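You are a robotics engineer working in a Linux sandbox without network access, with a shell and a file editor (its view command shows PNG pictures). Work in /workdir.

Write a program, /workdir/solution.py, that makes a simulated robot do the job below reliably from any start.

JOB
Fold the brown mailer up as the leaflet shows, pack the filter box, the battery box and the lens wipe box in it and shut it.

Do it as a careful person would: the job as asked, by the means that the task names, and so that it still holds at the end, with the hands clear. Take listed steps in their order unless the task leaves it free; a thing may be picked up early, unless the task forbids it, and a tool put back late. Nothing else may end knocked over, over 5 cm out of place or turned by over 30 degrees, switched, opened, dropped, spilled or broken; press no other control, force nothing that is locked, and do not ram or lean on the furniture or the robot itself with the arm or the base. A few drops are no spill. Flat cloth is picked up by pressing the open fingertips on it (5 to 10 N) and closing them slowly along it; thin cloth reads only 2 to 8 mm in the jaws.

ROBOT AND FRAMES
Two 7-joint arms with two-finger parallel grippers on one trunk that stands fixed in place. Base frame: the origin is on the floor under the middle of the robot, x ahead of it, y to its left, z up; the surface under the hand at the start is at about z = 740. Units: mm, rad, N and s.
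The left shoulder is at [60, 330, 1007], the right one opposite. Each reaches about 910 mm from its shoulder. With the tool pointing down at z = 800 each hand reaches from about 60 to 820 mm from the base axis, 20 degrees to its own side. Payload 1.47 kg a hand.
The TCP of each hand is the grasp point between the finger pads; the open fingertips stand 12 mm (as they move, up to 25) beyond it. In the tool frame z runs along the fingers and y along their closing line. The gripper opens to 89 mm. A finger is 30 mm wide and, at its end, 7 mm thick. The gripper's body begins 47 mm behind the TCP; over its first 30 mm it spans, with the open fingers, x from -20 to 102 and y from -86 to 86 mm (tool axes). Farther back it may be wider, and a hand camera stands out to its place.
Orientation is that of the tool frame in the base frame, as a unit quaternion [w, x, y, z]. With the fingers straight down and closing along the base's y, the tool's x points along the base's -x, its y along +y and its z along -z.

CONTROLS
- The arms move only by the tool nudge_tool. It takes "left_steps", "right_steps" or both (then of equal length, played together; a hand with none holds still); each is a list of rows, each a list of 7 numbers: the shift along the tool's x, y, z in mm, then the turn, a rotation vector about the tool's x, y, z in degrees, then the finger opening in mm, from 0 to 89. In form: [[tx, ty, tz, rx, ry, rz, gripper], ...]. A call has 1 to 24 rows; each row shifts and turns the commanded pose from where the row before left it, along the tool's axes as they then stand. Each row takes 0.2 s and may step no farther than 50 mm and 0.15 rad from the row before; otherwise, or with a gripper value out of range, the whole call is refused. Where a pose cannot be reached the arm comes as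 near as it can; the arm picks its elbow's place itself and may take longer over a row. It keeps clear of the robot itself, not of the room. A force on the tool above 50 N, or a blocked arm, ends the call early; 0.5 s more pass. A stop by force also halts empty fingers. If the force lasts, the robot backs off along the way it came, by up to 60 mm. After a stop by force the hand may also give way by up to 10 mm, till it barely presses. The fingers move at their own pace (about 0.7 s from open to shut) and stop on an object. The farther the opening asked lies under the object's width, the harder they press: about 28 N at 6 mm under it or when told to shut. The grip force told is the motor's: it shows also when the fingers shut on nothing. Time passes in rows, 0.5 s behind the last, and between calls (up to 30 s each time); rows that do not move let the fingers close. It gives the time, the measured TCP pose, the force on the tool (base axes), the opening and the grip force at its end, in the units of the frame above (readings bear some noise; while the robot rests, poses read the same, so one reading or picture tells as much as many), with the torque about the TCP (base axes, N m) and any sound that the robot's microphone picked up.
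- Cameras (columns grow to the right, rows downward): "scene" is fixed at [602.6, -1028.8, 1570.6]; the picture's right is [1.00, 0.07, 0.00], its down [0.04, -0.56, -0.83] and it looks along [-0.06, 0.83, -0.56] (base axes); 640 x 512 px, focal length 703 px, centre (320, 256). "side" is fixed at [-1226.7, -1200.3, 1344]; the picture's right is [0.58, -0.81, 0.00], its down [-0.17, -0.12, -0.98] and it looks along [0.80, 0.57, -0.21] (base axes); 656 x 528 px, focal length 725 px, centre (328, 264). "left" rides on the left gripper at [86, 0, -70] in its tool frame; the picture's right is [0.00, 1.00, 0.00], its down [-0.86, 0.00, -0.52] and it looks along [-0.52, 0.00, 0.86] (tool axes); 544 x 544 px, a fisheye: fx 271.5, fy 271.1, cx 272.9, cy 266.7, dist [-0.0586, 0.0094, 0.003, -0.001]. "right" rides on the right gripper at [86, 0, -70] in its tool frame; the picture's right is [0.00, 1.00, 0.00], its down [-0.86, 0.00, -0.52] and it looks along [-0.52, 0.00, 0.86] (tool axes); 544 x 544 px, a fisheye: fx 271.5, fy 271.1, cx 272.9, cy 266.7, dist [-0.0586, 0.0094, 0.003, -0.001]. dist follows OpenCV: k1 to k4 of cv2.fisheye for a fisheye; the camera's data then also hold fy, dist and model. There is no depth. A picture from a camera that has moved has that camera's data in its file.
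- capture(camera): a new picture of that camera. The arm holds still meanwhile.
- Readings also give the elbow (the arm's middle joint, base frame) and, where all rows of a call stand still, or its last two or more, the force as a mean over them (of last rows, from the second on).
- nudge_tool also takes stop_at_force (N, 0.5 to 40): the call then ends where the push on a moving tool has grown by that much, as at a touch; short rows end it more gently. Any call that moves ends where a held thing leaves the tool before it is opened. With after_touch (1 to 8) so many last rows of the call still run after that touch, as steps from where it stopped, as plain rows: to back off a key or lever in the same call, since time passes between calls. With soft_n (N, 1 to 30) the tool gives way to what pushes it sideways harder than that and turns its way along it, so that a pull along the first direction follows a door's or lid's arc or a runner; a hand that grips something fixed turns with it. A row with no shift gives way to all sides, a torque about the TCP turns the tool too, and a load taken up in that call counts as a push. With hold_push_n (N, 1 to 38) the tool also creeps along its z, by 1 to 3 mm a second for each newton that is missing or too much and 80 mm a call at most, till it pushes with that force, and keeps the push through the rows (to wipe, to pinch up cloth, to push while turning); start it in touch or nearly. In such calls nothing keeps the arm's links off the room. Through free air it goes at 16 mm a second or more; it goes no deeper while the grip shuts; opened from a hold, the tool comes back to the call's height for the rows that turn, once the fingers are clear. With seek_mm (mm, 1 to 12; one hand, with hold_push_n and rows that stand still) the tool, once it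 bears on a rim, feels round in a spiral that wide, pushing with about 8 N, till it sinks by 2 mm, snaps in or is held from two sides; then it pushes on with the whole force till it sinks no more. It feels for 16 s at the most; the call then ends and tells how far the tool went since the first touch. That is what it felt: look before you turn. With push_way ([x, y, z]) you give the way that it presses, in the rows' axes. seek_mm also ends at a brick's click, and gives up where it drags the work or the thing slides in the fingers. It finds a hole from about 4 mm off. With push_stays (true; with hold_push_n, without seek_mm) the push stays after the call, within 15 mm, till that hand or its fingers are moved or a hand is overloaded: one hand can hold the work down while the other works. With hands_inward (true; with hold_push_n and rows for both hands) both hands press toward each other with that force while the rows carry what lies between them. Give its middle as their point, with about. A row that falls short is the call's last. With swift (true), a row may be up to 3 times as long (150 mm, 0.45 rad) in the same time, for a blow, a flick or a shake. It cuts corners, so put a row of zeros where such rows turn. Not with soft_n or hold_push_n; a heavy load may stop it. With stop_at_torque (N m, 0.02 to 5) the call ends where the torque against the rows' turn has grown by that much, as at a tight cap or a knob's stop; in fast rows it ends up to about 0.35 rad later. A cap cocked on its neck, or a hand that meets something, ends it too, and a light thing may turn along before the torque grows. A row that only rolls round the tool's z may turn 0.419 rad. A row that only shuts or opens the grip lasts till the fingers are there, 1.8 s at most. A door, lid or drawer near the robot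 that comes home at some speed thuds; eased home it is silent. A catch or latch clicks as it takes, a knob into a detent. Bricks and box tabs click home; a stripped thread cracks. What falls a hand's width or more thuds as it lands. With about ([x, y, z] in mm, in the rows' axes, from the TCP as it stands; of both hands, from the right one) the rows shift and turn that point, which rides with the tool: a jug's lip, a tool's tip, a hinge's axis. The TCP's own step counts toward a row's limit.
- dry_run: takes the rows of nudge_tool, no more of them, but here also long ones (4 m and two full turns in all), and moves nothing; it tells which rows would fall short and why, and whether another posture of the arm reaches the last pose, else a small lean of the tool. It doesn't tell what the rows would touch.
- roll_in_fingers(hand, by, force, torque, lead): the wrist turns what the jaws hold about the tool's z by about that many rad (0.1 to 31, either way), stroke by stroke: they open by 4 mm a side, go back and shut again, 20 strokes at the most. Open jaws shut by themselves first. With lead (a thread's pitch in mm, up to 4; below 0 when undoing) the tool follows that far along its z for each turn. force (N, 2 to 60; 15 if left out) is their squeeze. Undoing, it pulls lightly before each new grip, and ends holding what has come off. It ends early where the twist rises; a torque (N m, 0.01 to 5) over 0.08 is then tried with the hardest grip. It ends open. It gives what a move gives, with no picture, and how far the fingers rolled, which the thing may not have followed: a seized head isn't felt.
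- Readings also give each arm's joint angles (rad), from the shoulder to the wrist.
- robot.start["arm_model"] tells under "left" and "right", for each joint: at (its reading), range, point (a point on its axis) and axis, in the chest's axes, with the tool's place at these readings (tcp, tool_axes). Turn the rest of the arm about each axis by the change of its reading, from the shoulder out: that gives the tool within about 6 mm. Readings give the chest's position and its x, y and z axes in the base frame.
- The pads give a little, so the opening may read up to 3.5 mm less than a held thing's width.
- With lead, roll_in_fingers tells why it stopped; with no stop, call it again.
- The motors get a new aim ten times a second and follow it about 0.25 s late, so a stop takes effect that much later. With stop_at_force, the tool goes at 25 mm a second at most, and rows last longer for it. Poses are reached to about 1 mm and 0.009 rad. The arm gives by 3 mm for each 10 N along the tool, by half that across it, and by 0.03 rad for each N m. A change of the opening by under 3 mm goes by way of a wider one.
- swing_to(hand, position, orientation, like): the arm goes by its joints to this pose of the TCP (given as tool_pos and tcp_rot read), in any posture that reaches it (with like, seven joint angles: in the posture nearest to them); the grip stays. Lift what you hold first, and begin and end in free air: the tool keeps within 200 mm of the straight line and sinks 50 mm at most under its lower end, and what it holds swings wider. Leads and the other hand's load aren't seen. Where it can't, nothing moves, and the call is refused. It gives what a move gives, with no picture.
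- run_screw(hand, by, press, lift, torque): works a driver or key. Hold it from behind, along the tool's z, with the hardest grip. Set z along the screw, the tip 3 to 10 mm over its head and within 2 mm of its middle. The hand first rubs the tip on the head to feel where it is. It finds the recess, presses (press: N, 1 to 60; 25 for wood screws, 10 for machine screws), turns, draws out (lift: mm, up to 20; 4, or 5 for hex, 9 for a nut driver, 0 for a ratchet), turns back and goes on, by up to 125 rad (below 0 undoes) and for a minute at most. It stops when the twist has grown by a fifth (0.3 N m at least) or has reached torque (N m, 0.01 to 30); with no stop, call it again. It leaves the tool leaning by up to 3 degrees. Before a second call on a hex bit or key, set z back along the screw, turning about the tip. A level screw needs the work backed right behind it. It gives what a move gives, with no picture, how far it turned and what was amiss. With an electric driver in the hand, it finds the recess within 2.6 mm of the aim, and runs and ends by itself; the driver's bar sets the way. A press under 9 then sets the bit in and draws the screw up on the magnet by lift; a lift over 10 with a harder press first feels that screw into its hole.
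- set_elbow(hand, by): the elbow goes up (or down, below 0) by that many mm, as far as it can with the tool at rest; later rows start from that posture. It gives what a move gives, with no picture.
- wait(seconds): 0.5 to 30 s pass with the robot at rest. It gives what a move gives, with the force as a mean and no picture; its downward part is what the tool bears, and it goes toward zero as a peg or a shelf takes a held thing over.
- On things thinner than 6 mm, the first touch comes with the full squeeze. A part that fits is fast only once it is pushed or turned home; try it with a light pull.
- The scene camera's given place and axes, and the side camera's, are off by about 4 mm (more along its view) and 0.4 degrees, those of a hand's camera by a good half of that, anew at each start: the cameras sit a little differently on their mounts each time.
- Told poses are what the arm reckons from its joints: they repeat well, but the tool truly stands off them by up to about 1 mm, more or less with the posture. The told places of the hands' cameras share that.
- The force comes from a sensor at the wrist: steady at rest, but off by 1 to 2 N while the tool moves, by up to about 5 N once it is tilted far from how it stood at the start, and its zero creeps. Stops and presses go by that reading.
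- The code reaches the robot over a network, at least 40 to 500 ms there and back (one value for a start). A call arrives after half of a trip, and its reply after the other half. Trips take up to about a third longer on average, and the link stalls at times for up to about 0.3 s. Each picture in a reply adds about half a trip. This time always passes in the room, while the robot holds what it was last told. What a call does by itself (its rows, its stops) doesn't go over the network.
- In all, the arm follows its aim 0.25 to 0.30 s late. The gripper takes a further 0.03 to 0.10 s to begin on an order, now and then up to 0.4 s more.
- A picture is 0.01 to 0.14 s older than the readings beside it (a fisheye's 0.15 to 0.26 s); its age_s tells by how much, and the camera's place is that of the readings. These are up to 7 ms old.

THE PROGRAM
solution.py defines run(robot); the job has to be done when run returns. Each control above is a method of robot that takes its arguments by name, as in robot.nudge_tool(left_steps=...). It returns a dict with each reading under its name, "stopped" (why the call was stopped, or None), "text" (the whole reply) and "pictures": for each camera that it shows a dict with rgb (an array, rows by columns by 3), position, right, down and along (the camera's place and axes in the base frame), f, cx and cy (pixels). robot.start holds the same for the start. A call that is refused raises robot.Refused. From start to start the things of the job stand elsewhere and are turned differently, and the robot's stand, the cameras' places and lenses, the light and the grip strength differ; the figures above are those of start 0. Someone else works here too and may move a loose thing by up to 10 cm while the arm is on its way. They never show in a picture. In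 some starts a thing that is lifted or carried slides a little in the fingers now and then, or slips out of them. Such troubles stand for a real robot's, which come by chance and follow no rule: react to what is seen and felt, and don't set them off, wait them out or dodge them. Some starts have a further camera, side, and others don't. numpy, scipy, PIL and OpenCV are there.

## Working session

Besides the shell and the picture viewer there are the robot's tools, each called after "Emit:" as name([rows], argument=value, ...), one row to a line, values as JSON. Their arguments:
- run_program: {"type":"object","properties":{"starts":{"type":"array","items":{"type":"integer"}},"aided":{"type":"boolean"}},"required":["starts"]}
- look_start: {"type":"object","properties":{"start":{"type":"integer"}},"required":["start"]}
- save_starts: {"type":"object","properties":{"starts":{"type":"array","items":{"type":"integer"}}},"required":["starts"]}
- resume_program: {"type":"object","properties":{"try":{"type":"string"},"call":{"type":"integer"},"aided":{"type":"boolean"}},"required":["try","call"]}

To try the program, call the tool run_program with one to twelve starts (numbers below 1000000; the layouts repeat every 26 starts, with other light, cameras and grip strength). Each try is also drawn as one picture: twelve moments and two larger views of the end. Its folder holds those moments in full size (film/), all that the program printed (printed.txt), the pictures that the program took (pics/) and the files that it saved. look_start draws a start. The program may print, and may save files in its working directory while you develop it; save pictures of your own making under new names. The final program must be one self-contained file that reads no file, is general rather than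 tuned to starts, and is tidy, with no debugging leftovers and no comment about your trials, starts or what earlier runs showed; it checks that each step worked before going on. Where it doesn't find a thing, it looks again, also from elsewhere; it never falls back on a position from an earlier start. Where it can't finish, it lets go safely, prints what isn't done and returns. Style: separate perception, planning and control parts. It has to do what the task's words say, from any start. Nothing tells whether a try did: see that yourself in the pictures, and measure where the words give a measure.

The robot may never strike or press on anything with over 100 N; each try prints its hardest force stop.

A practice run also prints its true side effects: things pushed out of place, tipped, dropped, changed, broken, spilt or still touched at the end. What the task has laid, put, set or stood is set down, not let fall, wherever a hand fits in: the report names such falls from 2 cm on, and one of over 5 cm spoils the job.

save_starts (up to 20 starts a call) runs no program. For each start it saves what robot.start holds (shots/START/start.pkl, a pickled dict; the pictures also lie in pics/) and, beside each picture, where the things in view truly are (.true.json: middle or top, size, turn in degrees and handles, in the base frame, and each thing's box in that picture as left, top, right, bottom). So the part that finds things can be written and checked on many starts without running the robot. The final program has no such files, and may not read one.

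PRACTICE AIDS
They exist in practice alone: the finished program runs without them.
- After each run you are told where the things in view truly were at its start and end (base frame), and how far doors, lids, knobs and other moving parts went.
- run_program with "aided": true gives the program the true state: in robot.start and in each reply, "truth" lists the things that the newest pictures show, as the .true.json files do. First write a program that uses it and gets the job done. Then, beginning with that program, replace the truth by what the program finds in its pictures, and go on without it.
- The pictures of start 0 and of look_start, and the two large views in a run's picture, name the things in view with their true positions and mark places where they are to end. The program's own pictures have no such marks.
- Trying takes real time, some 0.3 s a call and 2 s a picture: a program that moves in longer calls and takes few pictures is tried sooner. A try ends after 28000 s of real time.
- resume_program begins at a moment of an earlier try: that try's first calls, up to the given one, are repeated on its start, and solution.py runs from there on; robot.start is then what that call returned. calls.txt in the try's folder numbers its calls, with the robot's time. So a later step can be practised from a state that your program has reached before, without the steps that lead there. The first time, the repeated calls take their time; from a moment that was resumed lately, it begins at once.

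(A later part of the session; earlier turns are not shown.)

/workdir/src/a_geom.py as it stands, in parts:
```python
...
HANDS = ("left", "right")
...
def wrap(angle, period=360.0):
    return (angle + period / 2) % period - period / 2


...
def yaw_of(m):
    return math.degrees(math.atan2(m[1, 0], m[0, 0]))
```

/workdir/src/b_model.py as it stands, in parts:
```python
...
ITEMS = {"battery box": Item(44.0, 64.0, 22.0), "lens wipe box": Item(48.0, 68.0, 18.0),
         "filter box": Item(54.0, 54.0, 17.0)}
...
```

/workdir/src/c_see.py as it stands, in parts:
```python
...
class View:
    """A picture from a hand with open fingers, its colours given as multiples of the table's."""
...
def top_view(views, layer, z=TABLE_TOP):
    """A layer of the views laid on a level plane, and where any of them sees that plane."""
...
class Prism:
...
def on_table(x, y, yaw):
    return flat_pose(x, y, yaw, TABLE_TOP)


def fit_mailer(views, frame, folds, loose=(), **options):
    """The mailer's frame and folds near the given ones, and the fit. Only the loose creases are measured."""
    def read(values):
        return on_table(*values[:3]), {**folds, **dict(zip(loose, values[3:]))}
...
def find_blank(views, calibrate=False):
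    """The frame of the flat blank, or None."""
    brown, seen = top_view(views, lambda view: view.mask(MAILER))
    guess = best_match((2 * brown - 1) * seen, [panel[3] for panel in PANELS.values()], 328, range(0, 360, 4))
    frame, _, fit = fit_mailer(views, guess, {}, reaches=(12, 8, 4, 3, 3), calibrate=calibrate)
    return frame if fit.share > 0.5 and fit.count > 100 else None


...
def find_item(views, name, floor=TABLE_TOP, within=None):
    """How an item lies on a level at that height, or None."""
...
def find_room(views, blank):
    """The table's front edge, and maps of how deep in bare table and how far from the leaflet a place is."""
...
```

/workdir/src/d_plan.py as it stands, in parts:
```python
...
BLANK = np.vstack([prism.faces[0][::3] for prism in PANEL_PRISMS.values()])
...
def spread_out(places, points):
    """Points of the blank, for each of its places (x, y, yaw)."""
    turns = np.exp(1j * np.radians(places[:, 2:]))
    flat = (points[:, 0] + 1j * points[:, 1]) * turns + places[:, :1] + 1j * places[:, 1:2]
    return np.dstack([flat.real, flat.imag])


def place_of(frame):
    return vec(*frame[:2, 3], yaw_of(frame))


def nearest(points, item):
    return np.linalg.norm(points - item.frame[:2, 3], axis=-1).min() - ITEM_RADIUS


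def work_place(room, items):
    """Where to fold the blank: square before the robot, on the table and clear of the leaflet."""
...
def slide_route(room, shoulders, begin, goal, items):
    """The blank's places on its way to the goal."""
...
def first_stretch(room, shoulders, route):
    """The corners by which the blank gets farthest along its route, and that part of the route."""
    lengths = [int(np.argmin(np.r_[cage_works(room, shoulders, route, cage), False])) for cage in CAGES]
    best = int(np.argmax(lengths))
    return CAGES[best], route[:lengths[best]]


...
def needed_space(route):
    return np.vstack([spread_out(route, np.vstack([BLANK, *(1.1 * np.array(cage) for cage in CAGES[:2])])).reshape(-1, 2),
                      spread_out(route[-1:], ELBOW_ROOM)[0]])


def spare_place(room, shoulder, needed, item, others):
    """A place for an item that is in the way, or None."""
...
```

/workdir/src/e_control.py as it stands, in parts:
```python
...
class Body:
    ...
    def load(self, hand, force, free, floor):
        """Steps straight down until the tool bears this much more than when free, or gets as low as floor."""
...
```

Emit:
run_program(starts=[0,15,20,23], aided=true)

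```text
start 0: the program ran to its end; ended at 16 s after 8 calls; force stops 0; side effects: none; picture: runs/054_start0/film.png
truly, at the start (base frame, mm): brown mailer middle [542.0, 38.0, 741.0], turned 58.0 degrees; filter box middle [543.0, 368.0, 748.0], turned 162.0 degrees; brown mailer inside top [539.0, 40.0, 743.0], turned 58.0 degrees; battery box middle [497.0, -263.0, 751.0], turned 1.0 degrees; lens wipe box middle [636.0, -229.0, 749.0], turned 21.0 degrees; brown mailer left inner wall middle [435.0, -130.0, 741.0], turned to 0.0 degrees (shut 90.0, open 0.0); brown mailer left wall top middle [454.0, -101.0, 741.0], turned to 0.0 degrees (shut 90.0, open 0.0); brown mailer right lid wing middle [445.0, 230.0, 741.0], turned to 0.0 degrees (shut 90.0, open 0.0); brown mailer left outer wall middle [472.0, -72.0, 741.0], turned to 0.0 degrees (shut 90.0, open 0.0); brown mailer lid middle [386.0, 137.0, 741.0], turned to -0.0 degrees (shut 90.0, open 0.0); brown mailer tuck flap middle [312.0, 184.0, 741.0], turned to -0.0 degrees (shut 90.0, open 0.0); brown mailer left front ear middle [554.0, -115.0, 741.0], turned to -0.0 degrees (shut 90.0, open 0.0); brown mailer right back ear middle [530.0, 190.0, 741.0], turned to 0.0 degrees (shut 90.0, open 0.0); brown mailer back wall middle [463.0, 88.0, 741.0], turned to -0.0 degrees (shut 90.0, open 0.0); brown mailer left back ear middle [399.0, -16.0, 741.0], turned to 0.0 degrees (shut 90.0, open 0.0); brown mailer left lid wing middle [326.0, 44.0, 741.0], turned to 0.0 degrees (shut 90.0, open 0.0)
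truly, at the end (base frame, mm): brown mailer middle [542.0, 38.0, 741.0], turned 58.0 degrees; filter box middle [543.0, 368.0, 748.0], turned 162.0 degrees; brown mailer inside top [539.0, 40.0, 743.0], turned 58.0 degrees; battery box middle [497.0, -263.0, 751.0], turned 1.0 degrees; lens wipe box middle [636.0, -229.0, 749.0], turned 21.0 degrees; brown mailer left front ear middle [554.0, -115.0, 741.0], turned to -0.0 degrees (shut 90.0, open 0.0); brown mailer back wall middle [463.0, 88.0, 741.0], turned to -0.0 degrees (shut 90.0, open 0.0); brown mailer right back ear middle [530.0, 190.0, 741.0], turned to 0.0 degrees (shut 90.0, open 0.0); brown mailer left outer wall middle [472.0, -72.0, 741.0], turned to 0.0 degrees (shut 90.0, open 0.0); brown mailer left wall top middle [454.0, -101.0, 741.0], turned to 0.0 degrees (shut 90.0, open 0.0); brown mailer left inner wall middle [435.0, -130.0, 741.0], turned to 0.0 degrees (shut 90.0, open 0.0); brown mailer right outer wall middle [612.0, 148.0, 741.0], turned to 0.0 degrees (shut 90.0, open 0.0); brown mailer right wall top middle [630.0, 177.0, 741.0], turned to 0.0 degrees (shut 90.0, open 0.0); brown mailer right lid wing middle [445.0, 230.0, 741.0], turned to 0.0 degrees (shut 90.0, open 0.0); brown mailer lid middle [386.0, 137.0, 741.0], turned to -0.0 degrees (shut 90.0, open 0.0); brown mailer front wall middle [620.0, -12.0, 741.0], turned to 0.0 degrees (shut 90.0, open 0.0)
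truly, parts that move: brown mailer left inner wall turns from 90 (shut) to 0 (open) degrees: 0 at the start, 0 to 0 on the way, 0 at the end; brown mailer left wall top turns from 90 (shut) to 0 (open) degrees: 0 at the start, 0 to 0 on the way, 0 at the end; brown mailer right lid wing turns from 90 (shut) to 0 (open) degrees: 0 at the start, 0 to 0 on the way, 0 at the end; brown mailer left outer wall turns from 90 (shut) to 0 (open) degrees: 0 at the start, 0 to 0 on the way, 0 at the end; brown mailer lid turns from 90 (shut) to 0 (open) degrees: -0 at the start, -0 to -0 on the way, -0 at the end; brown mailer tuck flap turns from 90 (shut) to 0 (open) degrees: -0 at the start, -0 to -0 on the way, -0 at the end; brown mailer left front ear turns from 90 (shut) to 0 (open) degrees: -0 at the start, -0 to -0 on the way, -0 at the end; brown mailer right back ear turns from 90 (shut) to 0 (open) degrees: 0 at the start, 0 to 0 on the way, 0 at the end
15.6

start 15: the program ran to its end; ended at 18 s after 8 calls; force stops 0; side effects: none; picture: runs/054_start15/film.png
truly, at the start (base frame, mm): brown mailer middle [560.0, 44.0, 741.0], turned -84.0 degrees; filter box middle [518.0, 348.0, 748.0], turned 78.0 degrees; brown mailer inside top [564.0, 44.0, 743.0], turned -84.0 degrees; battery box middle [749.0, -136.0, 751.0], turned 112.0 degrees; lens wipe box middle [714.0, -250.0, 749.0], turned 32.0 degrees; brown mailer left front ear middle [457.0, 156.0, 741.0], turned to -0.0 degrees (shut 90.0, open 0.0); brown mailer left wall top middle [544.0, 208.0, 741.0], turned to 0.0 degrees (shut 90.0, open 0.0); brown mailer left inner wall middle [540.0, 242.0, 741.0], turned to 0.0 degrees (shut 90.0, open 0.0); brown mailer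 left outer wall middle [547.0, 173.0, 741.0], turned to 0.0 degrees (shut 90.0, open 0.0); brown mailer front wall middle [468.0, 34.0, 741.0], turned to 0.0 degrees (shut 90.0, open 0.0); brown mailer left back ear middle [639.0, 175.0, 741.0], turned to 0.0 degrees (shut 90.0, open 0.0); brown mailer back wall middle [653.0, 53.0, 741.0], turned to -0.0 degrees (shut 90.0, open 0.0); brown mailer right front ear middle [482.0, -88.0, 741.0], turned to -0.0 degrees (shut 90.0, open 0.0); brown mailer left lid wing middle [734.0, 172.0, 741.0], turned to 0.0 degrees (shut 90.0, open 0.0)
truly, at the end (base frame, mm): brown mailer middle [560.0, 44.0, 741.0], turned -84.0 degrees; filter box middle [518.0, 348.0, 748.0], turned 78.0 degrees; brown mailer inside top [564.0, 44.0, 743.0], turned -84.0 degrees; battery box middle [749.0, -136.0, 751.0], turned 112.0 degrees; lens wipe box middle [714.0, -250.0, 749.0], turned 32.0 degrees; brown mailer right front ear middle [482.0, -88.0, 741.0], turned to -0.0 degrees (shut 90.0, open 0.0); brown mailer right wall top middle [577.0, -120.0, 741.0], turned to 0.0 degrees (shut 90.0, open 0.0); brown mailer left outer wall middle [547.0, 173.0, 741.0], turned to 0.0 degrees (shut 90.0, open 0.0); brown mailer right outer wall middle [574.0, -86.0, 741.0], turned to 0.0 degrees (shut 90.0, open 0.0); brown mailer right inner wall middle [581.0, -155.0, 741.0], turned to 0.0 degrees (shut 90.0, open 0.0); brown mailer left front ear middle [457.0, 156.0, 741.0], turned to -0.0 degrees (shut 90.0, open 0.0); brown mailer left wall top middle [544.0, 208.0, 741.0], turned to 0.0 degrees (shut 90.0, open 0.0); brown mailer front wall middle [468.0, 34.0, 741.0], turned to 0.0 degrees (shut 90.0, open 0.0); brown mailer left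 inner wall middle [540.0, 242.0, 741.0], turned to 0.0 degrees (shut 90.0, open 0.0); brown mailer left back ear middle [639.0, 175.0, 741.0], turned to 0.0 degrees (shut 90.0, open 0.0); brown mailer back wall middle [653.0, 53.0, 741.0], turned to -0.0 degrees (shut 90.0, open 0.0)
truly, parts that move: brown mailer left front ear turns from 90 (shut) to 0 (open) degrees: -0 at the start, -0 to -0 on the way, -0 at the end; brown mailer left wall top turns from 90 (shut) to 0 (open) degrees: 0 at the start, 0 to 0 on the way, 0 at the end; brown mailer left inner wall turns from 90 (shut) to 0 (open) degrees: 0 at the start, 0 to 0 on the way, 0 at the end; brown mailer left outer wall turns from 90 (shut) to 0 (open) degrees: 0 at the start, 0 to 0 on the way, 0 at the end; brown mailer front wall turns from 90 (shut) to 0 (open) degrees: 0 at the start, 0 to 0 on the way, 0 at the end; brown mailer left back ear turns from 90 (shut) to 0 (open) degrees: 0 at the start, 0 to 0 on the way, 0 at the end; brown mailer back wall turns from 90 (shut) to 0 (open) degrees: -0 at the start, -0 to -0 on the way, -0 at the end; brown mailer right front ear turns from 90 (shut) to 0 (open) degrees: -0 at the start, -0 to -0 on the way, -0 at the end
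17.9

start 20: the program ran to its end; ended at 18 s after 8 calls; force stops 0; side effects: none; picture: runs/054_start20/film.png
truly, at the start (base frame, mm): brown mailer middle [582.0, 33.0, 741.0], turned 40.0 degrees; filter box middle [534.0, 376.0, 748.0], turned -154.0 degrees; brown mailer inside top [579.0, 36.0, 743.0], turned 40.0 degrees; battery box middle [524.0, -203.0, 751.0], turned 120.0 degrees; lens wipe box middle [677.0, -242.0, 749.0], turned 81.0 degrees; brown mailer left inner wall middle [429.0, -94.0, 741.0], turned to 0.0 degrees (shut 90.0, open 0.0); brown mailer left wall top middle [455.0, -72.0, 741.0], turned to 0.0 degrees (shut 90.0, open 0.0); brown mailer left outer wall middle [482.0, -50.0, 741.0], turned to 0.0 degrees (shut 90.0, open 0.0); brown mailer left front ear middle [546.0, -116.0, 741.0], turned to -0.0 degrees (shut 90.0, open 0.0); brown mailer left lid wing middle [379.0, 106.0, 741.0], turned to 0.0 degrees (shut 90.0, open 0.0); brown mailer lid middle [464.0, 175.0, 741.0], turned to -0.0 degrees (shut 90.0, open 0.0); brown mailer left back ear middle [429.0, 26.0, 741.0], turned to 0.0 degrees (shut 90.0, open 0.0); brown mailer tuck flap middle [408.0, 243.0, 741.0], turned to -0.0 degrees (shut 90.0, open 0.0); brown mailer back wall middle [523.0, 105.0, 741.0], turned to -0.0 degrees (shut 90.0, open 0.0); brown mailer front wall middle [641.0, -38.0, 741.0], turned to 0.0 degrees (shut 90.0, open 0.0); brown mailer right lid wing middle [549.0, 246.0, 741.0], turned to 0.0 degrees (shut 90.0, open 0.0)
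truly, at the end (base frame, mm): brown mailer middle [582.0, 33.0, 741.0], turned 40.0 degrees; filter box middle [534.0, 376.0, 748.0], turned -154.0 degrees; brown mailer inside top [579.0, 36.0, 743.0], turned 40.0 degrees; battery box middle [524.0, -203.0, 751.0], turned 120.0 degrees; lens wipe box middle [677.0, -242.0, 749.0], turned 81.0 degrees; brown mailer back wall middle [523.0, 105.0, 741.0], turned to -0.0 degrees (shut 90.0, open 0.0); brown mailer left front ear middle [546.0, -116.0, 741.0], turned to -0.0 degrees (shut 90.0, open 0.0); brown mailer lid middle [464.0, 175.0, 741.0], turned to -0.0 degrees (shut 90.0, open 0.0); brown mailer left outer wall middle [482.0, -50.0, 741.0], turned to 0.0 degrees (shut 90.0, open 0.0); brown mailer left wall top middle [455.0, -72.0, 741.0], turned to 0.0 degrees (shut 90.0, open 0.0); brown mailer left inner wall middle [429.0, -94.0, 741.0], turned to 0.0 degrees (shut 90.0, open 0.0); brown mailer right back ear middle [618.0, 182.0, 741.0], turned to 0.0 degrees (shut 90.0, open 0.0); brown mailer right lid wing middle [549.0, 246.0, 741.0], turned to 0.0 degrees (shut 90.0, open 0.0); brown mailer left back ear middle [429.0, 26.0, 741.0], turned to 0.0 degrees (shut 90.0, open 0.0); brown mailer left lid wing middle [379.0, 106.0, 741.0], turned to 0.0 degrees (shut 90.0, open 0.0); brown mailer front wall middle [641.0, -38.0, 741.0], turned to 0.0 degrees (shut 90.0, open 0.0)
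truly, parts that move: brown mailer left inner wall turns from 90 (shut) to 0 (open) degrees: 0 at the start, 0 to 0 on the way, 0 at the end; brown mailer left wall top turns from 90 (shut) to 0 (open) degrees: 0 at the start, 0 to 0 on the way, 0 at the end; brown mailer left outer wall turns from 90 (shut) to 0 (open) degrees: 0 at the start, 0 to 0 on the way, 0 at the end; brown mailer left front ear turns from 90 (shut) to 0 (open) degrees: -0 at the start, -0 to -0 on the way, -0 at the end; brown mailer left lid wing turns from 90 (shut) to 0 (open) degrees: 0 at the start, 0 to 0 on the way, 0 at the end; brown mailer lid turns from 90 (shut) to 0 (open) degrees: -0 at the start, -0 to -0 on the way, -0 at the end; brown mailer left back ear turns from 90 (shut) to 0 (open) degrees: 0 at the start, 0 to 0 on the way, 0 at the end; brown mailer tuck flap turns from 90 (shut) to 0 (open) degrees: -0 at the start, -0 to -0 on the way, -0 at the end
16.5

start 23: the program ran to its end; ended at 15 s after 8 calls; force stops 0; side effects: none; picture: runs/054_start23/film.png
truly, at the start (base frame, mm): brown mailer middle [501.0, 43.0, 741.0], turned -127.0 degrees; filter box middle [488.0, 381.0, 748.0], turned -36.0 degrees; brown mailer inside top [504.0, 41.0, 743.0], turned -127.0 degrees; battery box middle [493.0, -202.0, 751.0], turned -70.0 degrees; lens wipe box middle [404.0, -224.0, 749.0], turned 161.0 degrees; brown mailer left front ear middle [503.0, 196.0, 741.0], turned to -0.0 degrees (shut 90.0, open 0.0); brown mailer front wall middle [428.0, 100.0, 741.0], turned to 0.0 degrees (shut 90.0, open 0.0); brown mailer left outer wall middle [580.0, 146.0, 741.0], turned to 0.0 degrees (shut 90.0, open 0.0); brown mailer left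 wall top middle [601.0, 174.0, 741.0], turned to 0.0 degrees (shut 90.0, open 0.0); brown mailer left inner wall middle [622.0, 201.0, 741.0], turned to 0.0 degrees (shut 90.0, open 0.0); brown mailer right inner wall middle [380.0, -115.0, 741.0], turned to 0.0 degrees (shut 90.0, open 0.0); brown mailer right wall top middle [401.0, -88.0, 741.0], turned to 0.0 degrees (shut 90.0, open 0.0); brown mailer right back ear middle [499.0, -110.0, 741.0], turned to 0.0 degrees (shut 90.0, open 0.0); brown mailer right outer wall middle [422.0, -60.0, 741.0], turned to 0.0 degrees (shut 90.0, open 0.0); brown mailer right lid wing middle [581.0, -157.0, 741.0], turned to 0.0 degrees (shut 90.0, open 0.0); brown mailer right front ear middle [354.0, 2.0, 741.0], turned to -0.0 degrees (shut 90.0, open 0.0)
truly, at the end (base frame, mm): brown mailer middle [501.0, 43.0, 741.0], turned -127.0 degrees; filter box middle [488.0, 381.0, 748.0], turned -36.0 degrees; brown mailer inside top [504.0, 41.0, 743.0], turned -127.0 degrees; battery box middle [493.0, -202.0, 751.0], turned -70.0 degrees; lens wipe box middle [404.0, -224.0, 749.0], turned 161.0 degrees; brown mailer right back ear middle [499.0, -110.0, 741.0], turned to 0.0 degrees (shut 90.0, open 0.0); brown mailer left outer wall middle [580.0, 146.0, 741.0], turned to 0.0 degrees (shut 90.0, open 0.0); brown mailer right lid wing middle [581.0, -157.0, 741.0], turned to 0.0 degrees (shut 90.0, open 0.0); brown mailer left front ear middle [503.0, 196.0, 741.0], turned to -0.0 degrees (shut 90.0, open 0.0); brown mailer front wall middle [428.0, 100.0, 741.0], turned to 0.0 degrees (shut 90.0, open 0.0); brown mailer left wall top middle [601.0, 174.0, 741.0], turned to 0.0 degrees (shut 90.0, open 0.0); brown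 mailer right outer wall middle [422.0, -60.0, 741.0], turned to 0.0 degrees (shut 90.0, open 0.0); brown mailer back wall middle [575.0, -13.0, 741.0], turned to -0.0 degrees (shut 90.0, open 0.0); brown mailer right wall top middle [401.0, -88.0, 741.0], turned to 0.0 degrees (shut 90.0, open 0.0); brown mailer left inner wall middle [622.0, 201.0, 741.0], turned to 0.0 degrees (shut 90.0, open 0.0); brown mailer left back ear middle [648.0, 85.0, 741.0], turned to 0.0 degrees (shut 90.0, open 0.0)
truly, parts that move: brown mailer left front ear turns from 90 (shut) to 0 (open) degrees: -0 at the start, -0 to -0 on the way, -0 at the end; brown mailer front wall turns from 90 (shut) to 0 (open) degrees: 0 at the start, 0 to 0 on the way, 0 at the end; brown mailer left outer wall turns from 90 (shut) to 0 (open) degrees: 0 at the start, 0 to 0 on the way, 0 at the end; brown mailer left wall top turns from 90 (shut) to 0 (open) degrees: 0 at the start, 0 to 0 on the way, 0 at the end; brown mailer left inner wall turns from 90 (shut) to 0 (open) degrees: 0 at the start, 0 to 0 on the way, 0 at the end; brown mailer right inner wall turns from 90 (shut) to 0 (open) degrees: 0 at the start, 0 to 0 on the way, 0 at the end; brown mailer right wall top turns from 90 (shut) to 0 (open) degrees: 0 at the start, 0 to 0 on the way, 0 at the end; brown mailer right back ear turns from 90 (shut) to 0 (open) degrees: 0 at the start, 0 to 0 on the way, 0 at the end
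14.6
```

```bash
cd /workdir; ls runs/054_start0; stat -c '%y %n' runs/054_*/printed.txt; cat > /tmp/c3.py <<'E'
exec(open('/workdir/dev/view.py').read())
import json,time,sys,glob
np.set_printoptions(precision=1)
def truth(s):
    t={}
    for c in ('scene','left','right'):
        for x in json.load(open(f'/workdir/shots/{s%26}/pics/000_{c}.true.json'))['things']: t.setdefault(x['name'],x)
    return t
SH=np.array([[60,330],[60,-330.]]); ims=[]
def px(p): return (int((720-p[1])/4),int((1080-p[0])/4))
for f in sys.argv[1:]:
    s=int(f.split('start')[1].split('/')[0]); t=truth(s); t0=time.time(); E={h:np.zeros(6) for h in HANDS}
    V=[View(p,E[h]) for h,p in pickle.load(open(f,'rb'))]
    F=find_blank(V,calibrate=True); m=t['brown mailer']; o=[]
    o.append('%5.1f %5.1f %5.1f'%(*(F[:2,3]-m['centre'][:2]),wrap(yaw_of(F)-m['yaw']))+' sh%.2f'%fit_mailer(V,F,{},reaches=(3,))[2].share)
    items={}
    for n in ITEMS:
        r=find_item(V,n)
        if r is None: o.append('none'); continue
        items[n]=r; o.append('%5.1f %5.1f %5.1f sh%.2f h%d'%(*(r.frame[:2,3]-t[n]['centre'][:2]),wrap(yaw_of(r.frame)-t[n]['yaw'],90 if n[0]=='f' else 180),r.share,r.size.height))
    room=find_room(V,F); t1=time.time(); goal=work_place(room,items); route=slide_route(room,SH,place_of(F),goal,items); cage,part=first_stretch(room,SH,route)
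    print(s,*o,'edge',room.edge,goal,len(route),len(part),'%.1f %.1fs'%(t1-t0,time.time()-t1),E['left'],E['right'],sep=' | ',flush=True)
    im=np.dstack([top_view(V,lambda v:v.rgb[...,k].copy())[0] for k in (2,1,0)]); im=np.clip(im*180,0,255).astype(np.uint8)
    im[(room.bare>0)&(room.bare<5)]=(0,255,0); im[np.abs(room.leaflet)<3]=(255,0,255); im=im[::-1,::-1].copy()
    for p in spread_out(route[::max(1,len(route)//4)],BLANK).reshape(-1,2): cv2.circle(im,px(p),0,(255,200,0),-1)
    for p in spread_out(route[-1:],BLANK)[0]: cv2.circle(im,px(p),1,(0,0,255),-1)
    need=needed_space(route)
    for n,i in list(items.items()):
        if nearest(need,i)<12:
            q=spare_place(room,SH[int(i.frame[1,3]<goal[1])],need,i,[j for k,j in items.items() if k!=n])
            if q is None: print('   no place',n); continue
            cv2.arrowedLine(im,px(i.frame[:2,3]),px(q),(0,255,255),2); items[n]=i._replace(frame=on_table(*q,0))
    ims.append(cv2.resize(im,None,fx=1.5,fy=1.5) if len(sys.argv)<6 else im)
k=2 if len(ims)<5 else 4
while len(ims)%k: ims.append(0*ims[0])
cv2.imwrite('/workdir/pics/a.png',np.vstack([np.hstack(ims[i:i+k]) for i in range(0,len(ims),k)]))
E
python3 /tmp/c3.py runs/054*/survey.pkl
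```

```text
calls.txt
film
film.png
pics
printed.txt
solution.py
survey.pkl
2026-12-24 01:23:25.590254334 +0000 runs/054_start0/printed.txt
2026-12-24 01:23:27.230254403 +0000 runs/054_start15/printed.txt
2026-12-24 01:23:26.018254352 +0000 runs/054_start20/printed.txt
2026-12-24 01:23:25.298254321 +0000 runs/054_start23/printed.txt
0 |  -0.4   0.0  -0.5 sh0.98 |  -0.8  -0.4  -0.3 sh0.79 h22 |  -1.1  -0.0   0.1 sh0.86 h18 |   1.2  -0.0  -0.5 sh0.81 h17 | edge | 348.0 | [495. -20. -90.] | 40 | 13 | 2.4 0.6s | [-0.8 -3.3  2.7  0.  -0.  -0.2] | [ 0.  -0.3  3.7  0.2 -0.   0. ]
15 |   0.9   1.2   0.1 sh1.00 |   1.8   2.8  -0.0 sh0.80 h22 |   3.3   0.9   0.3 sh0.81 h18 |  -0.6   1.0   0.6 sh0.93 h17 | edge | 400.0 | [508. -20. -90.] | 7 | 7 | 2.4 0.2s | [-1.6 -0.6  1.2  0.1 -0.3  0.3] | [ 2.6 -0.1 -3.5  0.1 -0.1  0.3]
20 |  -1.1   0.4  -0.5 sh0.98 |  -0.6   0.5   0.3 sh0.87 h22 |   1.3   0.3  -0.0 sh0.79 h18 |  -0.9   1.9   0.4 sh0.83 h17 | edge | 396.0 | [504. -20. -90.] | 35 | 8 | 2.7 0.5s | [-1.   0.7  2.   0.2 -0.1 -0.3] | [-1.7  0.3  1.3  0.2 -0.  -0.1]
23 |   0.8   1.1  -0.8 sh0.94 |  -0.8  -1.5  -0.3 sh0.83 h22 |  -2.3  -0.7  -0.5 sh0.84 h18 |   2.5   3.5  -0.8 sh0.88 h17 | edge | 348.0 | [495. -20. -90.] | 11 | 11 | 2.8 0.4s | [-1.5 -1.4 -1.8  0.2  0.2 -0.3] | [-2.3 -0.7 -0.2  0.2  0.  -0.5]
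```

View /workdir/pics/a.png

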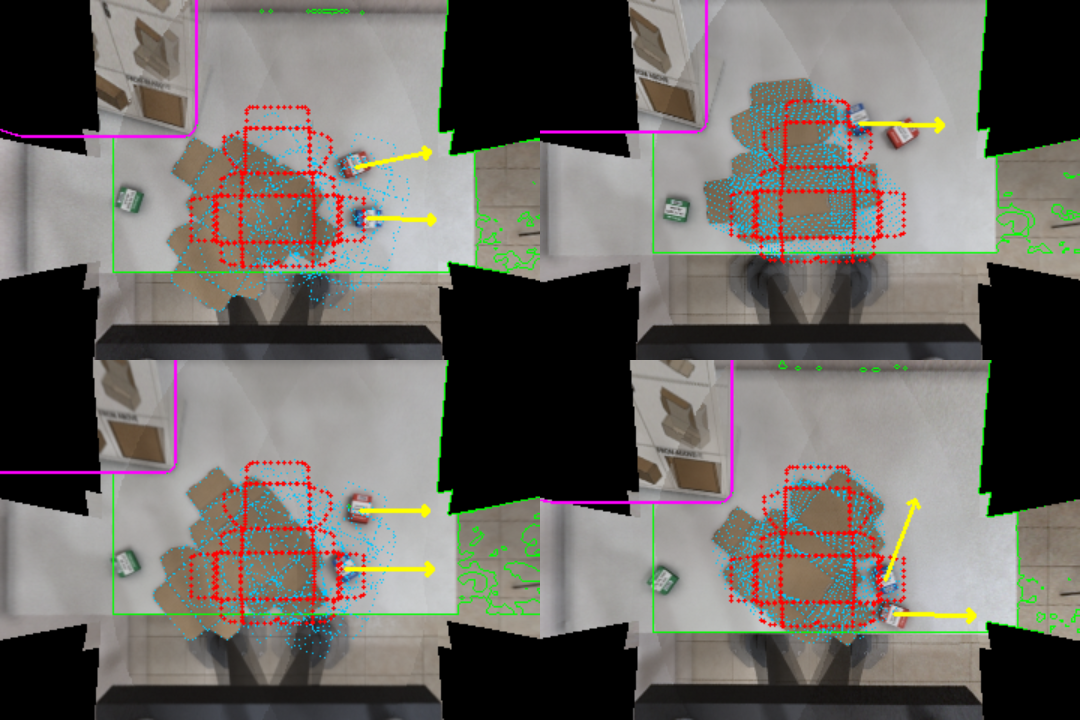

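```bash
cd /workdir
for r in 029 047 048 050; do echo "== $r"; sed -n '/^def run/,$p' runs/${r}_start8/solution.py; done; echo; cat runs/048_start8/printed.txt | cut -c1-170 | head -70
```

```text
== 029
def run(robot):
    job=Job(robot); job.frame=flat_pose(516.4,-9.7,-86.2,740); job.body.opening['left']=0
    try:
        job.park('right')
        job.rise('left')
        refresh(job)
        job.hold_ears('left')
        job.roll_side('right')
        job.park('right')
        job.rise('left'); job.park('left')
        refresh(job)
    except Trouble as e: print('TROUBLE',e); shot(job)
== 047
def run(robot):
    job=Job(robot); job.frame=flat_pose(516.2,-9.2,-86.2,740); b=job.body
    b.opening['left']=28; job.ease=7
    try:
        job.roll_side('right')
        job.rise('left'); job.park('right'); job.park('left')
        refresh(job)
    except Trouble as e: print('TROUBLE',e); shot(job,'scene','right','left')
== 048
def run(robot):
    job=Job(robot); job.frame=flat_pose(516,-10,-85.3,740); b=job.body; job.ease=0
    try:
        refresh(job)
        job.hold_floor('right')
        job.raise_side('left')
        job.roll_side('left')
        job.park('left'); job.rise('right'); job.park('right')
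        refresh(job)
    except Trouble as e: print('TROUBLE',e); shot(job,'scene','right','left')
== 050
def run(robot):
    job=Job(robot); job.frame=flat_pose(516,-10,-85.3,740); b=job.body; job.ease=0
    try:
        for name in SLOTS:
            refresh(job)
            job.pack(name,true_items(job)[name])
        refresh(job); true_items(job)
        job.fold_wings()
        job.fold_tuck('right')
        job.shut_lid('right')
        shot(job,'scene')
    except Trouble as e: print('TROUBLE',e); shot(job,'scene','right','left')

    Lfe=78 Rfe=90 Rin=90 Rlidw=-1 Rout=90 Rtop=89 ~515,-10,741 y-85
376.3 touched [ 0.4 -1.3  3.5] | Lbe=76 Lfe=78 Rbe=90 Rfe=90 Rin=90 Rlidw=-1 Rout=90 Rtop=89 b=91 f=90 lid=-1 ~515,-10,741_y-85
379.3 held [ 0.5 -0.6  1.7] [ 0.7  0.5 22.9] | Rin=86 Rtop=94
387.1 lift 1.4 [-5.4 -1.2  3.7] [-0.7  0.8 23.3] |
387.9 lift 1.4 [-7.4 -0.4  3. ] [-0.7  0.4 23.5] |
388.7 lift 1.4 [-8.4 -1.7  4. ] [-0.6  0.5 23.4] |
391.1 lifting [-9.2 -0.4  2.1] | Lin=14 Ltop=13 ~515,-11,741_y-85
394.0 lifting [-1.8  0.8  0. ] | Lin=53 Lout=7 Ltop=12
396.0 lifted | Lin=24
401.4 grasp 2.6 [3.3 0.8 0.3] | Lin=55 Lout=8 Ltop=11 b=90 ~515,-11,742_y-85
408.3 peak [-0.7 -0.2 -4.5] | Lin=10 Lout=80 Ltop=-3 b=86 f=87 ~515,-10,746_y-85 t3
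411.1 open [-0.4  0.   0.3] | Lin=27 Lout=45 Ltop=2 Rin=85 Rtop=95 ~515,-9,742_y-85
413.7 risen | Lbe=82 Lfe=85 ~515,-9,741_y-85
428.9 over [0.  1.6 2.9] | Lbe=90 Lfe=90 Lin=118 Lout=89 Ltop=10
428.9 eased [-1.3  1.  23.5] |
   >> stopped in row 2 (left hand): the held thing left the tool; the commanded pose is now the measured one
439.9 pinch 9.2 [1.8 2.3 3.4] | Lin=122 Lout=90 Ltop=58
442.5 soft 9.2 [-2.6  0.   1. ] [-95.6   0.1  53.5] | Lin=121 Ltop=59 ~515,-9,742_y-85
445.8 load 9.2 [-2.8  2.   5.1] 53.3 | Lin=120 Ltop=60 ~515,-9,741_y-85
447.6 load 9.2 [-2.2  2.1  8.8] 51.9 | Lin=119
448.7 load 9.2 [-1.6  0.6  9.5] 49.3 |
449.9 load 9.2 [0.2 0.5 9.5] 45.8 | Ltop=61
451.1 load 9.2 [-2.4  2.1 12.5] 42.9 |
452.3 load 9.6 [-1.1  1.3 19.4] 41.9 | Lin=118
   >> heard: click, click
453.5 load 9.6 [-1.6  1.7 23.5] 39.7 | Lin=100 Ltop=80
454.6 load 9.6 [-2.6  1.3 31.1] 39.4 | Ltop=81
455.8 load 9.6 [-1.8  1.3 36.6] 38.5 | Lin=95 Ltop=86 ~515,-10,741_y-85
456.6 load 9.9 [ 0.7 -0.5 40.3] 38.4 | Lin=94
460.2 pressed 2 [ 1.3  5.  43.8] | Lin=91 Ltop=90
462.4 unloaded [1.8 1.4 3.1] | Lin=90
465.5 rolled | ~515,-10,742_y-85
    Lfe=90 Lin=90 Lout=90 Ltop=89 Rfe=90 Rin=85 Rlidw=-1 Rout=90 Rtop=95 ~510,-13,742 y-86
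```

```bash
cd /workdir; python3 - <<'E'
exec(open('/workdir/dev/view.py').read())
import glob
for f in glob.glob('runs/054*/survey.pkl'):
    o=[]
    for h,p in pickle.load(open(f,'rb')):
        v=View(p,np.zeros(6)); o.append(h[0]+str(((p['rgb'][100,270]+2.)/v.rgb[100,270]).round()))
    print(*o)
E
sed -n '/^def run/,$p' runs/051_start8/solution.py; cut -c1-150 runs/051_start8/printed.txt | head -20; grep -n "shut" runs/050_start8/printed.txt | cut -c1-150
```

```text
l[132. 122. 106.] r[149. 135. 116.] l[137. 131. 116.] r[159. 144. 123.]
l[131. 123. 112.] r[174. 167. 154.] l[161. 154. 143.] r[161. 154. 142.]
l[117. 106.  92.] r[165. 155. 142.] l[147. 137. 121.] r[168. 157. 144.]
l[146. 130. 117.] r[141. 134. 122.] l[166. 150. 137.] r[139. 131. 120.]
def run(robot):
    job=Job(robot); job.frame=flat_pose(518,-28,-83,740); b=job.body; job.ease=0
    try:
        job.note('start')
        b.press('right',12); job.note('pressed',job.felt('right'),job.where('right')[:3,3]); b.wait(6); job.note('held')
        job.rise('right'); job.note('up'); job.rise('left'); job.park('right'); job.park('left')
        for i in range(3): shot(job,'scene'); b.wait(20)
    except Trouble as e: print('TROUBLE',e); shot(job,'scene','right','left')
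672.9 start | Lbe=90 Lfe=90 Lin=92 Llidw=88 Lout=90 Ltop=88 Rlidw=89 Rtop=93 f=86 lid=86 tuck=93 ~519,-29,741_y-83
675.5 pressed [0.  2.  8.9] [ -0.8 -35.1  86.8] | Rlidw=88 Rtop=92 lid=91 tuck=88
682.1 held |
685.4 up | b=91
   pic scene Lfe=90 Llidw=88 Lout=90 Ltop=88 Rfe=90 Rin=88 Rlidw=88 Rout=90 Rtop=92 f=86 tuck=88 ~519,-29,741 y-83
   pic scene Lfe=90 Llidw=88 Lout=90 Ltop=88 Rfe=90 Rin=88 Rlidw=88 Rout=90 Rtop=92 f=86 tuck=88 ~519,-29,741 y-83
   pic scene Lfe=90 Llidw=88 Lout=90 Ltop=88 Rfe=90 Rin=88 Rlidw=88 Rout=90 Rtop=92 f=86 tuck=88 ~519,-29,741 y-83
55:659.1 shut 68.3 [-0.3 -0.4  0.6] | lid=56 tuck=49
56:660.5 shut 71.9 [-0.4 -1.6  1.6] | tuck=66 ~515,-27,741_y-85
57:661.9 shut 72.3 [ 0.8 -3.3  1.7] | tuck=80 ~516,-27,742_y-84
59:663.9 shut 63.4 [ 1.9 -2.9  0.7] | lid=58 tuck=95 ~518,-28,742_y-84
60:665.2 shut 54.5 [ 1.7 -3.   1.8] | tuck=108 ~518,-28,742_y-83
61:666.6 shut 54.1 [ 1.8 -2.2  2.2] | lid=64 ~518,-28,741_y-83
62:667.8 shut 54.8 [ 2.2 -2.8  3.6] | lid=69 tuck=106
63:669.0 shut 56.4 [0.  2.8 2.1] | Llidw=89 Rlidw=89 lid=76 tuck=99
64:670.5 shut 55.4 [-0.1  2.2  2.4] | lid=83 tuck=95
65:671.5 shut 36.3 [-0.3 -0.5  1.7] | Lin=92 Llidw=88 Rlidw=88 Rtop=92 lid=89 tuck=90
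```

```bash
cd /workdir; grep -n "~5" runs/050_start8/printed.txt | cut -c1-190 | sed -n 8,30p
```

```text
27:    Lfe=90 Lout=90 Ltop=89 Rbe=90 Rfe=90 Rin=85 Rlidw=-1 Rout=90 Rtop=94 ~514,-27,741 y-86
31:583.7 wings held [2.6 2.6] [-0.8 -0.   0. ] [-0.2 -0.2 -0.6] | lid=3 ~510,-27,742_y-86
33:587.3 wings [-0.1  0.5  0.8] [-0.8  0.8 -1.6] | Llidw=30 Rlidw=30 ~511,-27,742_y-86
34:588.9 wings [-0.3 -0.1  1. ] [-0.2  0.3 -2.2] | Llidw=45 Rlidw=45 lid=4 ~510,-28,742_y-86
35:590.4 wings [1.1 0.5 0.6] [-1.3  0.9 -1.1] | Llidw=60 Rlidw=60 ~512,-27,743_y-86 t1
36:592.0 wings [2.  0.7 0. ] [-2.4  0.6 -1.1] | Llidw=74 Rlidw=75 ~511,-28,742_y-86
37:593.5 wings [2.2 0.7 1.7] [-1.9  0.2 -1.9] | Llidw=87 Rlidw=88 ~512,-29,743_y-85 t1
38:594.7 wings [2.4 0.9 1.6] [-2.6  0.5 -1.9] | Llidw=97 Rlidw=98 lid=3 ~511,-29,743_y-85 t1
39:596.2 wings [2.1 1.2 2.5] [-1.8  0.5 -1.7] | lid=13 ~512,-28,743_y-86 t1
40:597.6 wings [2.  1.8 2. ] [-1.3  1.1 -1.2] | Lin=91 Rin=86 lid=20 ~514,-28,742_y-85
41:599.0 wings [2.1 2.5 2.4] [-1.5  1.1 -1.4] | Llidw=96 Ltop=88 lid=28 ~515,-27,742_y-85
42:600.2 wings [1.7 2.8 2.9] [-0.7  1.6 -2.1] | Llidw=93 Rlidw=94 Rtop=93 ~514,-27,742_y-85
43:601.4 wings [1.5 3.  2.8] [ 0.8  1.8 -0.7] | Llidw=88 Rlidw=89 ~514,-27,742_y-86
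45:605.1 risen | b=91 lid=44 ~514,-26,742_y-85
46:614.2 tuck held 3.3 [-0.1  3.  -1.4] | Llidw=89 ~513,-26,741_y-86
48:617.8 risen | ~513,-26,741_y-85
50:626.5 held [-0.1 -0.3 -1.3] [-2.4  0.6 14.9] | ~513,-26,741_y-86
51:635.1 peak [-1.5  2.5 -0.4] | Llidw=89 Rlidw=89 ~514,-26,741_y-85
52:645.0 peak [-0.7  2.  -1.6] | Llidw=88 Rlidw=88 tuck=79 ~515,-27,742_y-85
53:647.8 let go | tuck=45 ~514,-27,741_y-85
56:660.5 shut 71.9 [-0.4 -1.6  1.6] | tuck=66 ~515,-27,741_y-85
57:661.9 shut 72.3 [ 0.8 -3.3  1.7] | tuck=80 ~516,-27,742_y-84
59:663.9 shut 63.4 [ 1.9 -2.9  0.7] | lid=58 tuck=95 ~518,-28,742_y-84
```

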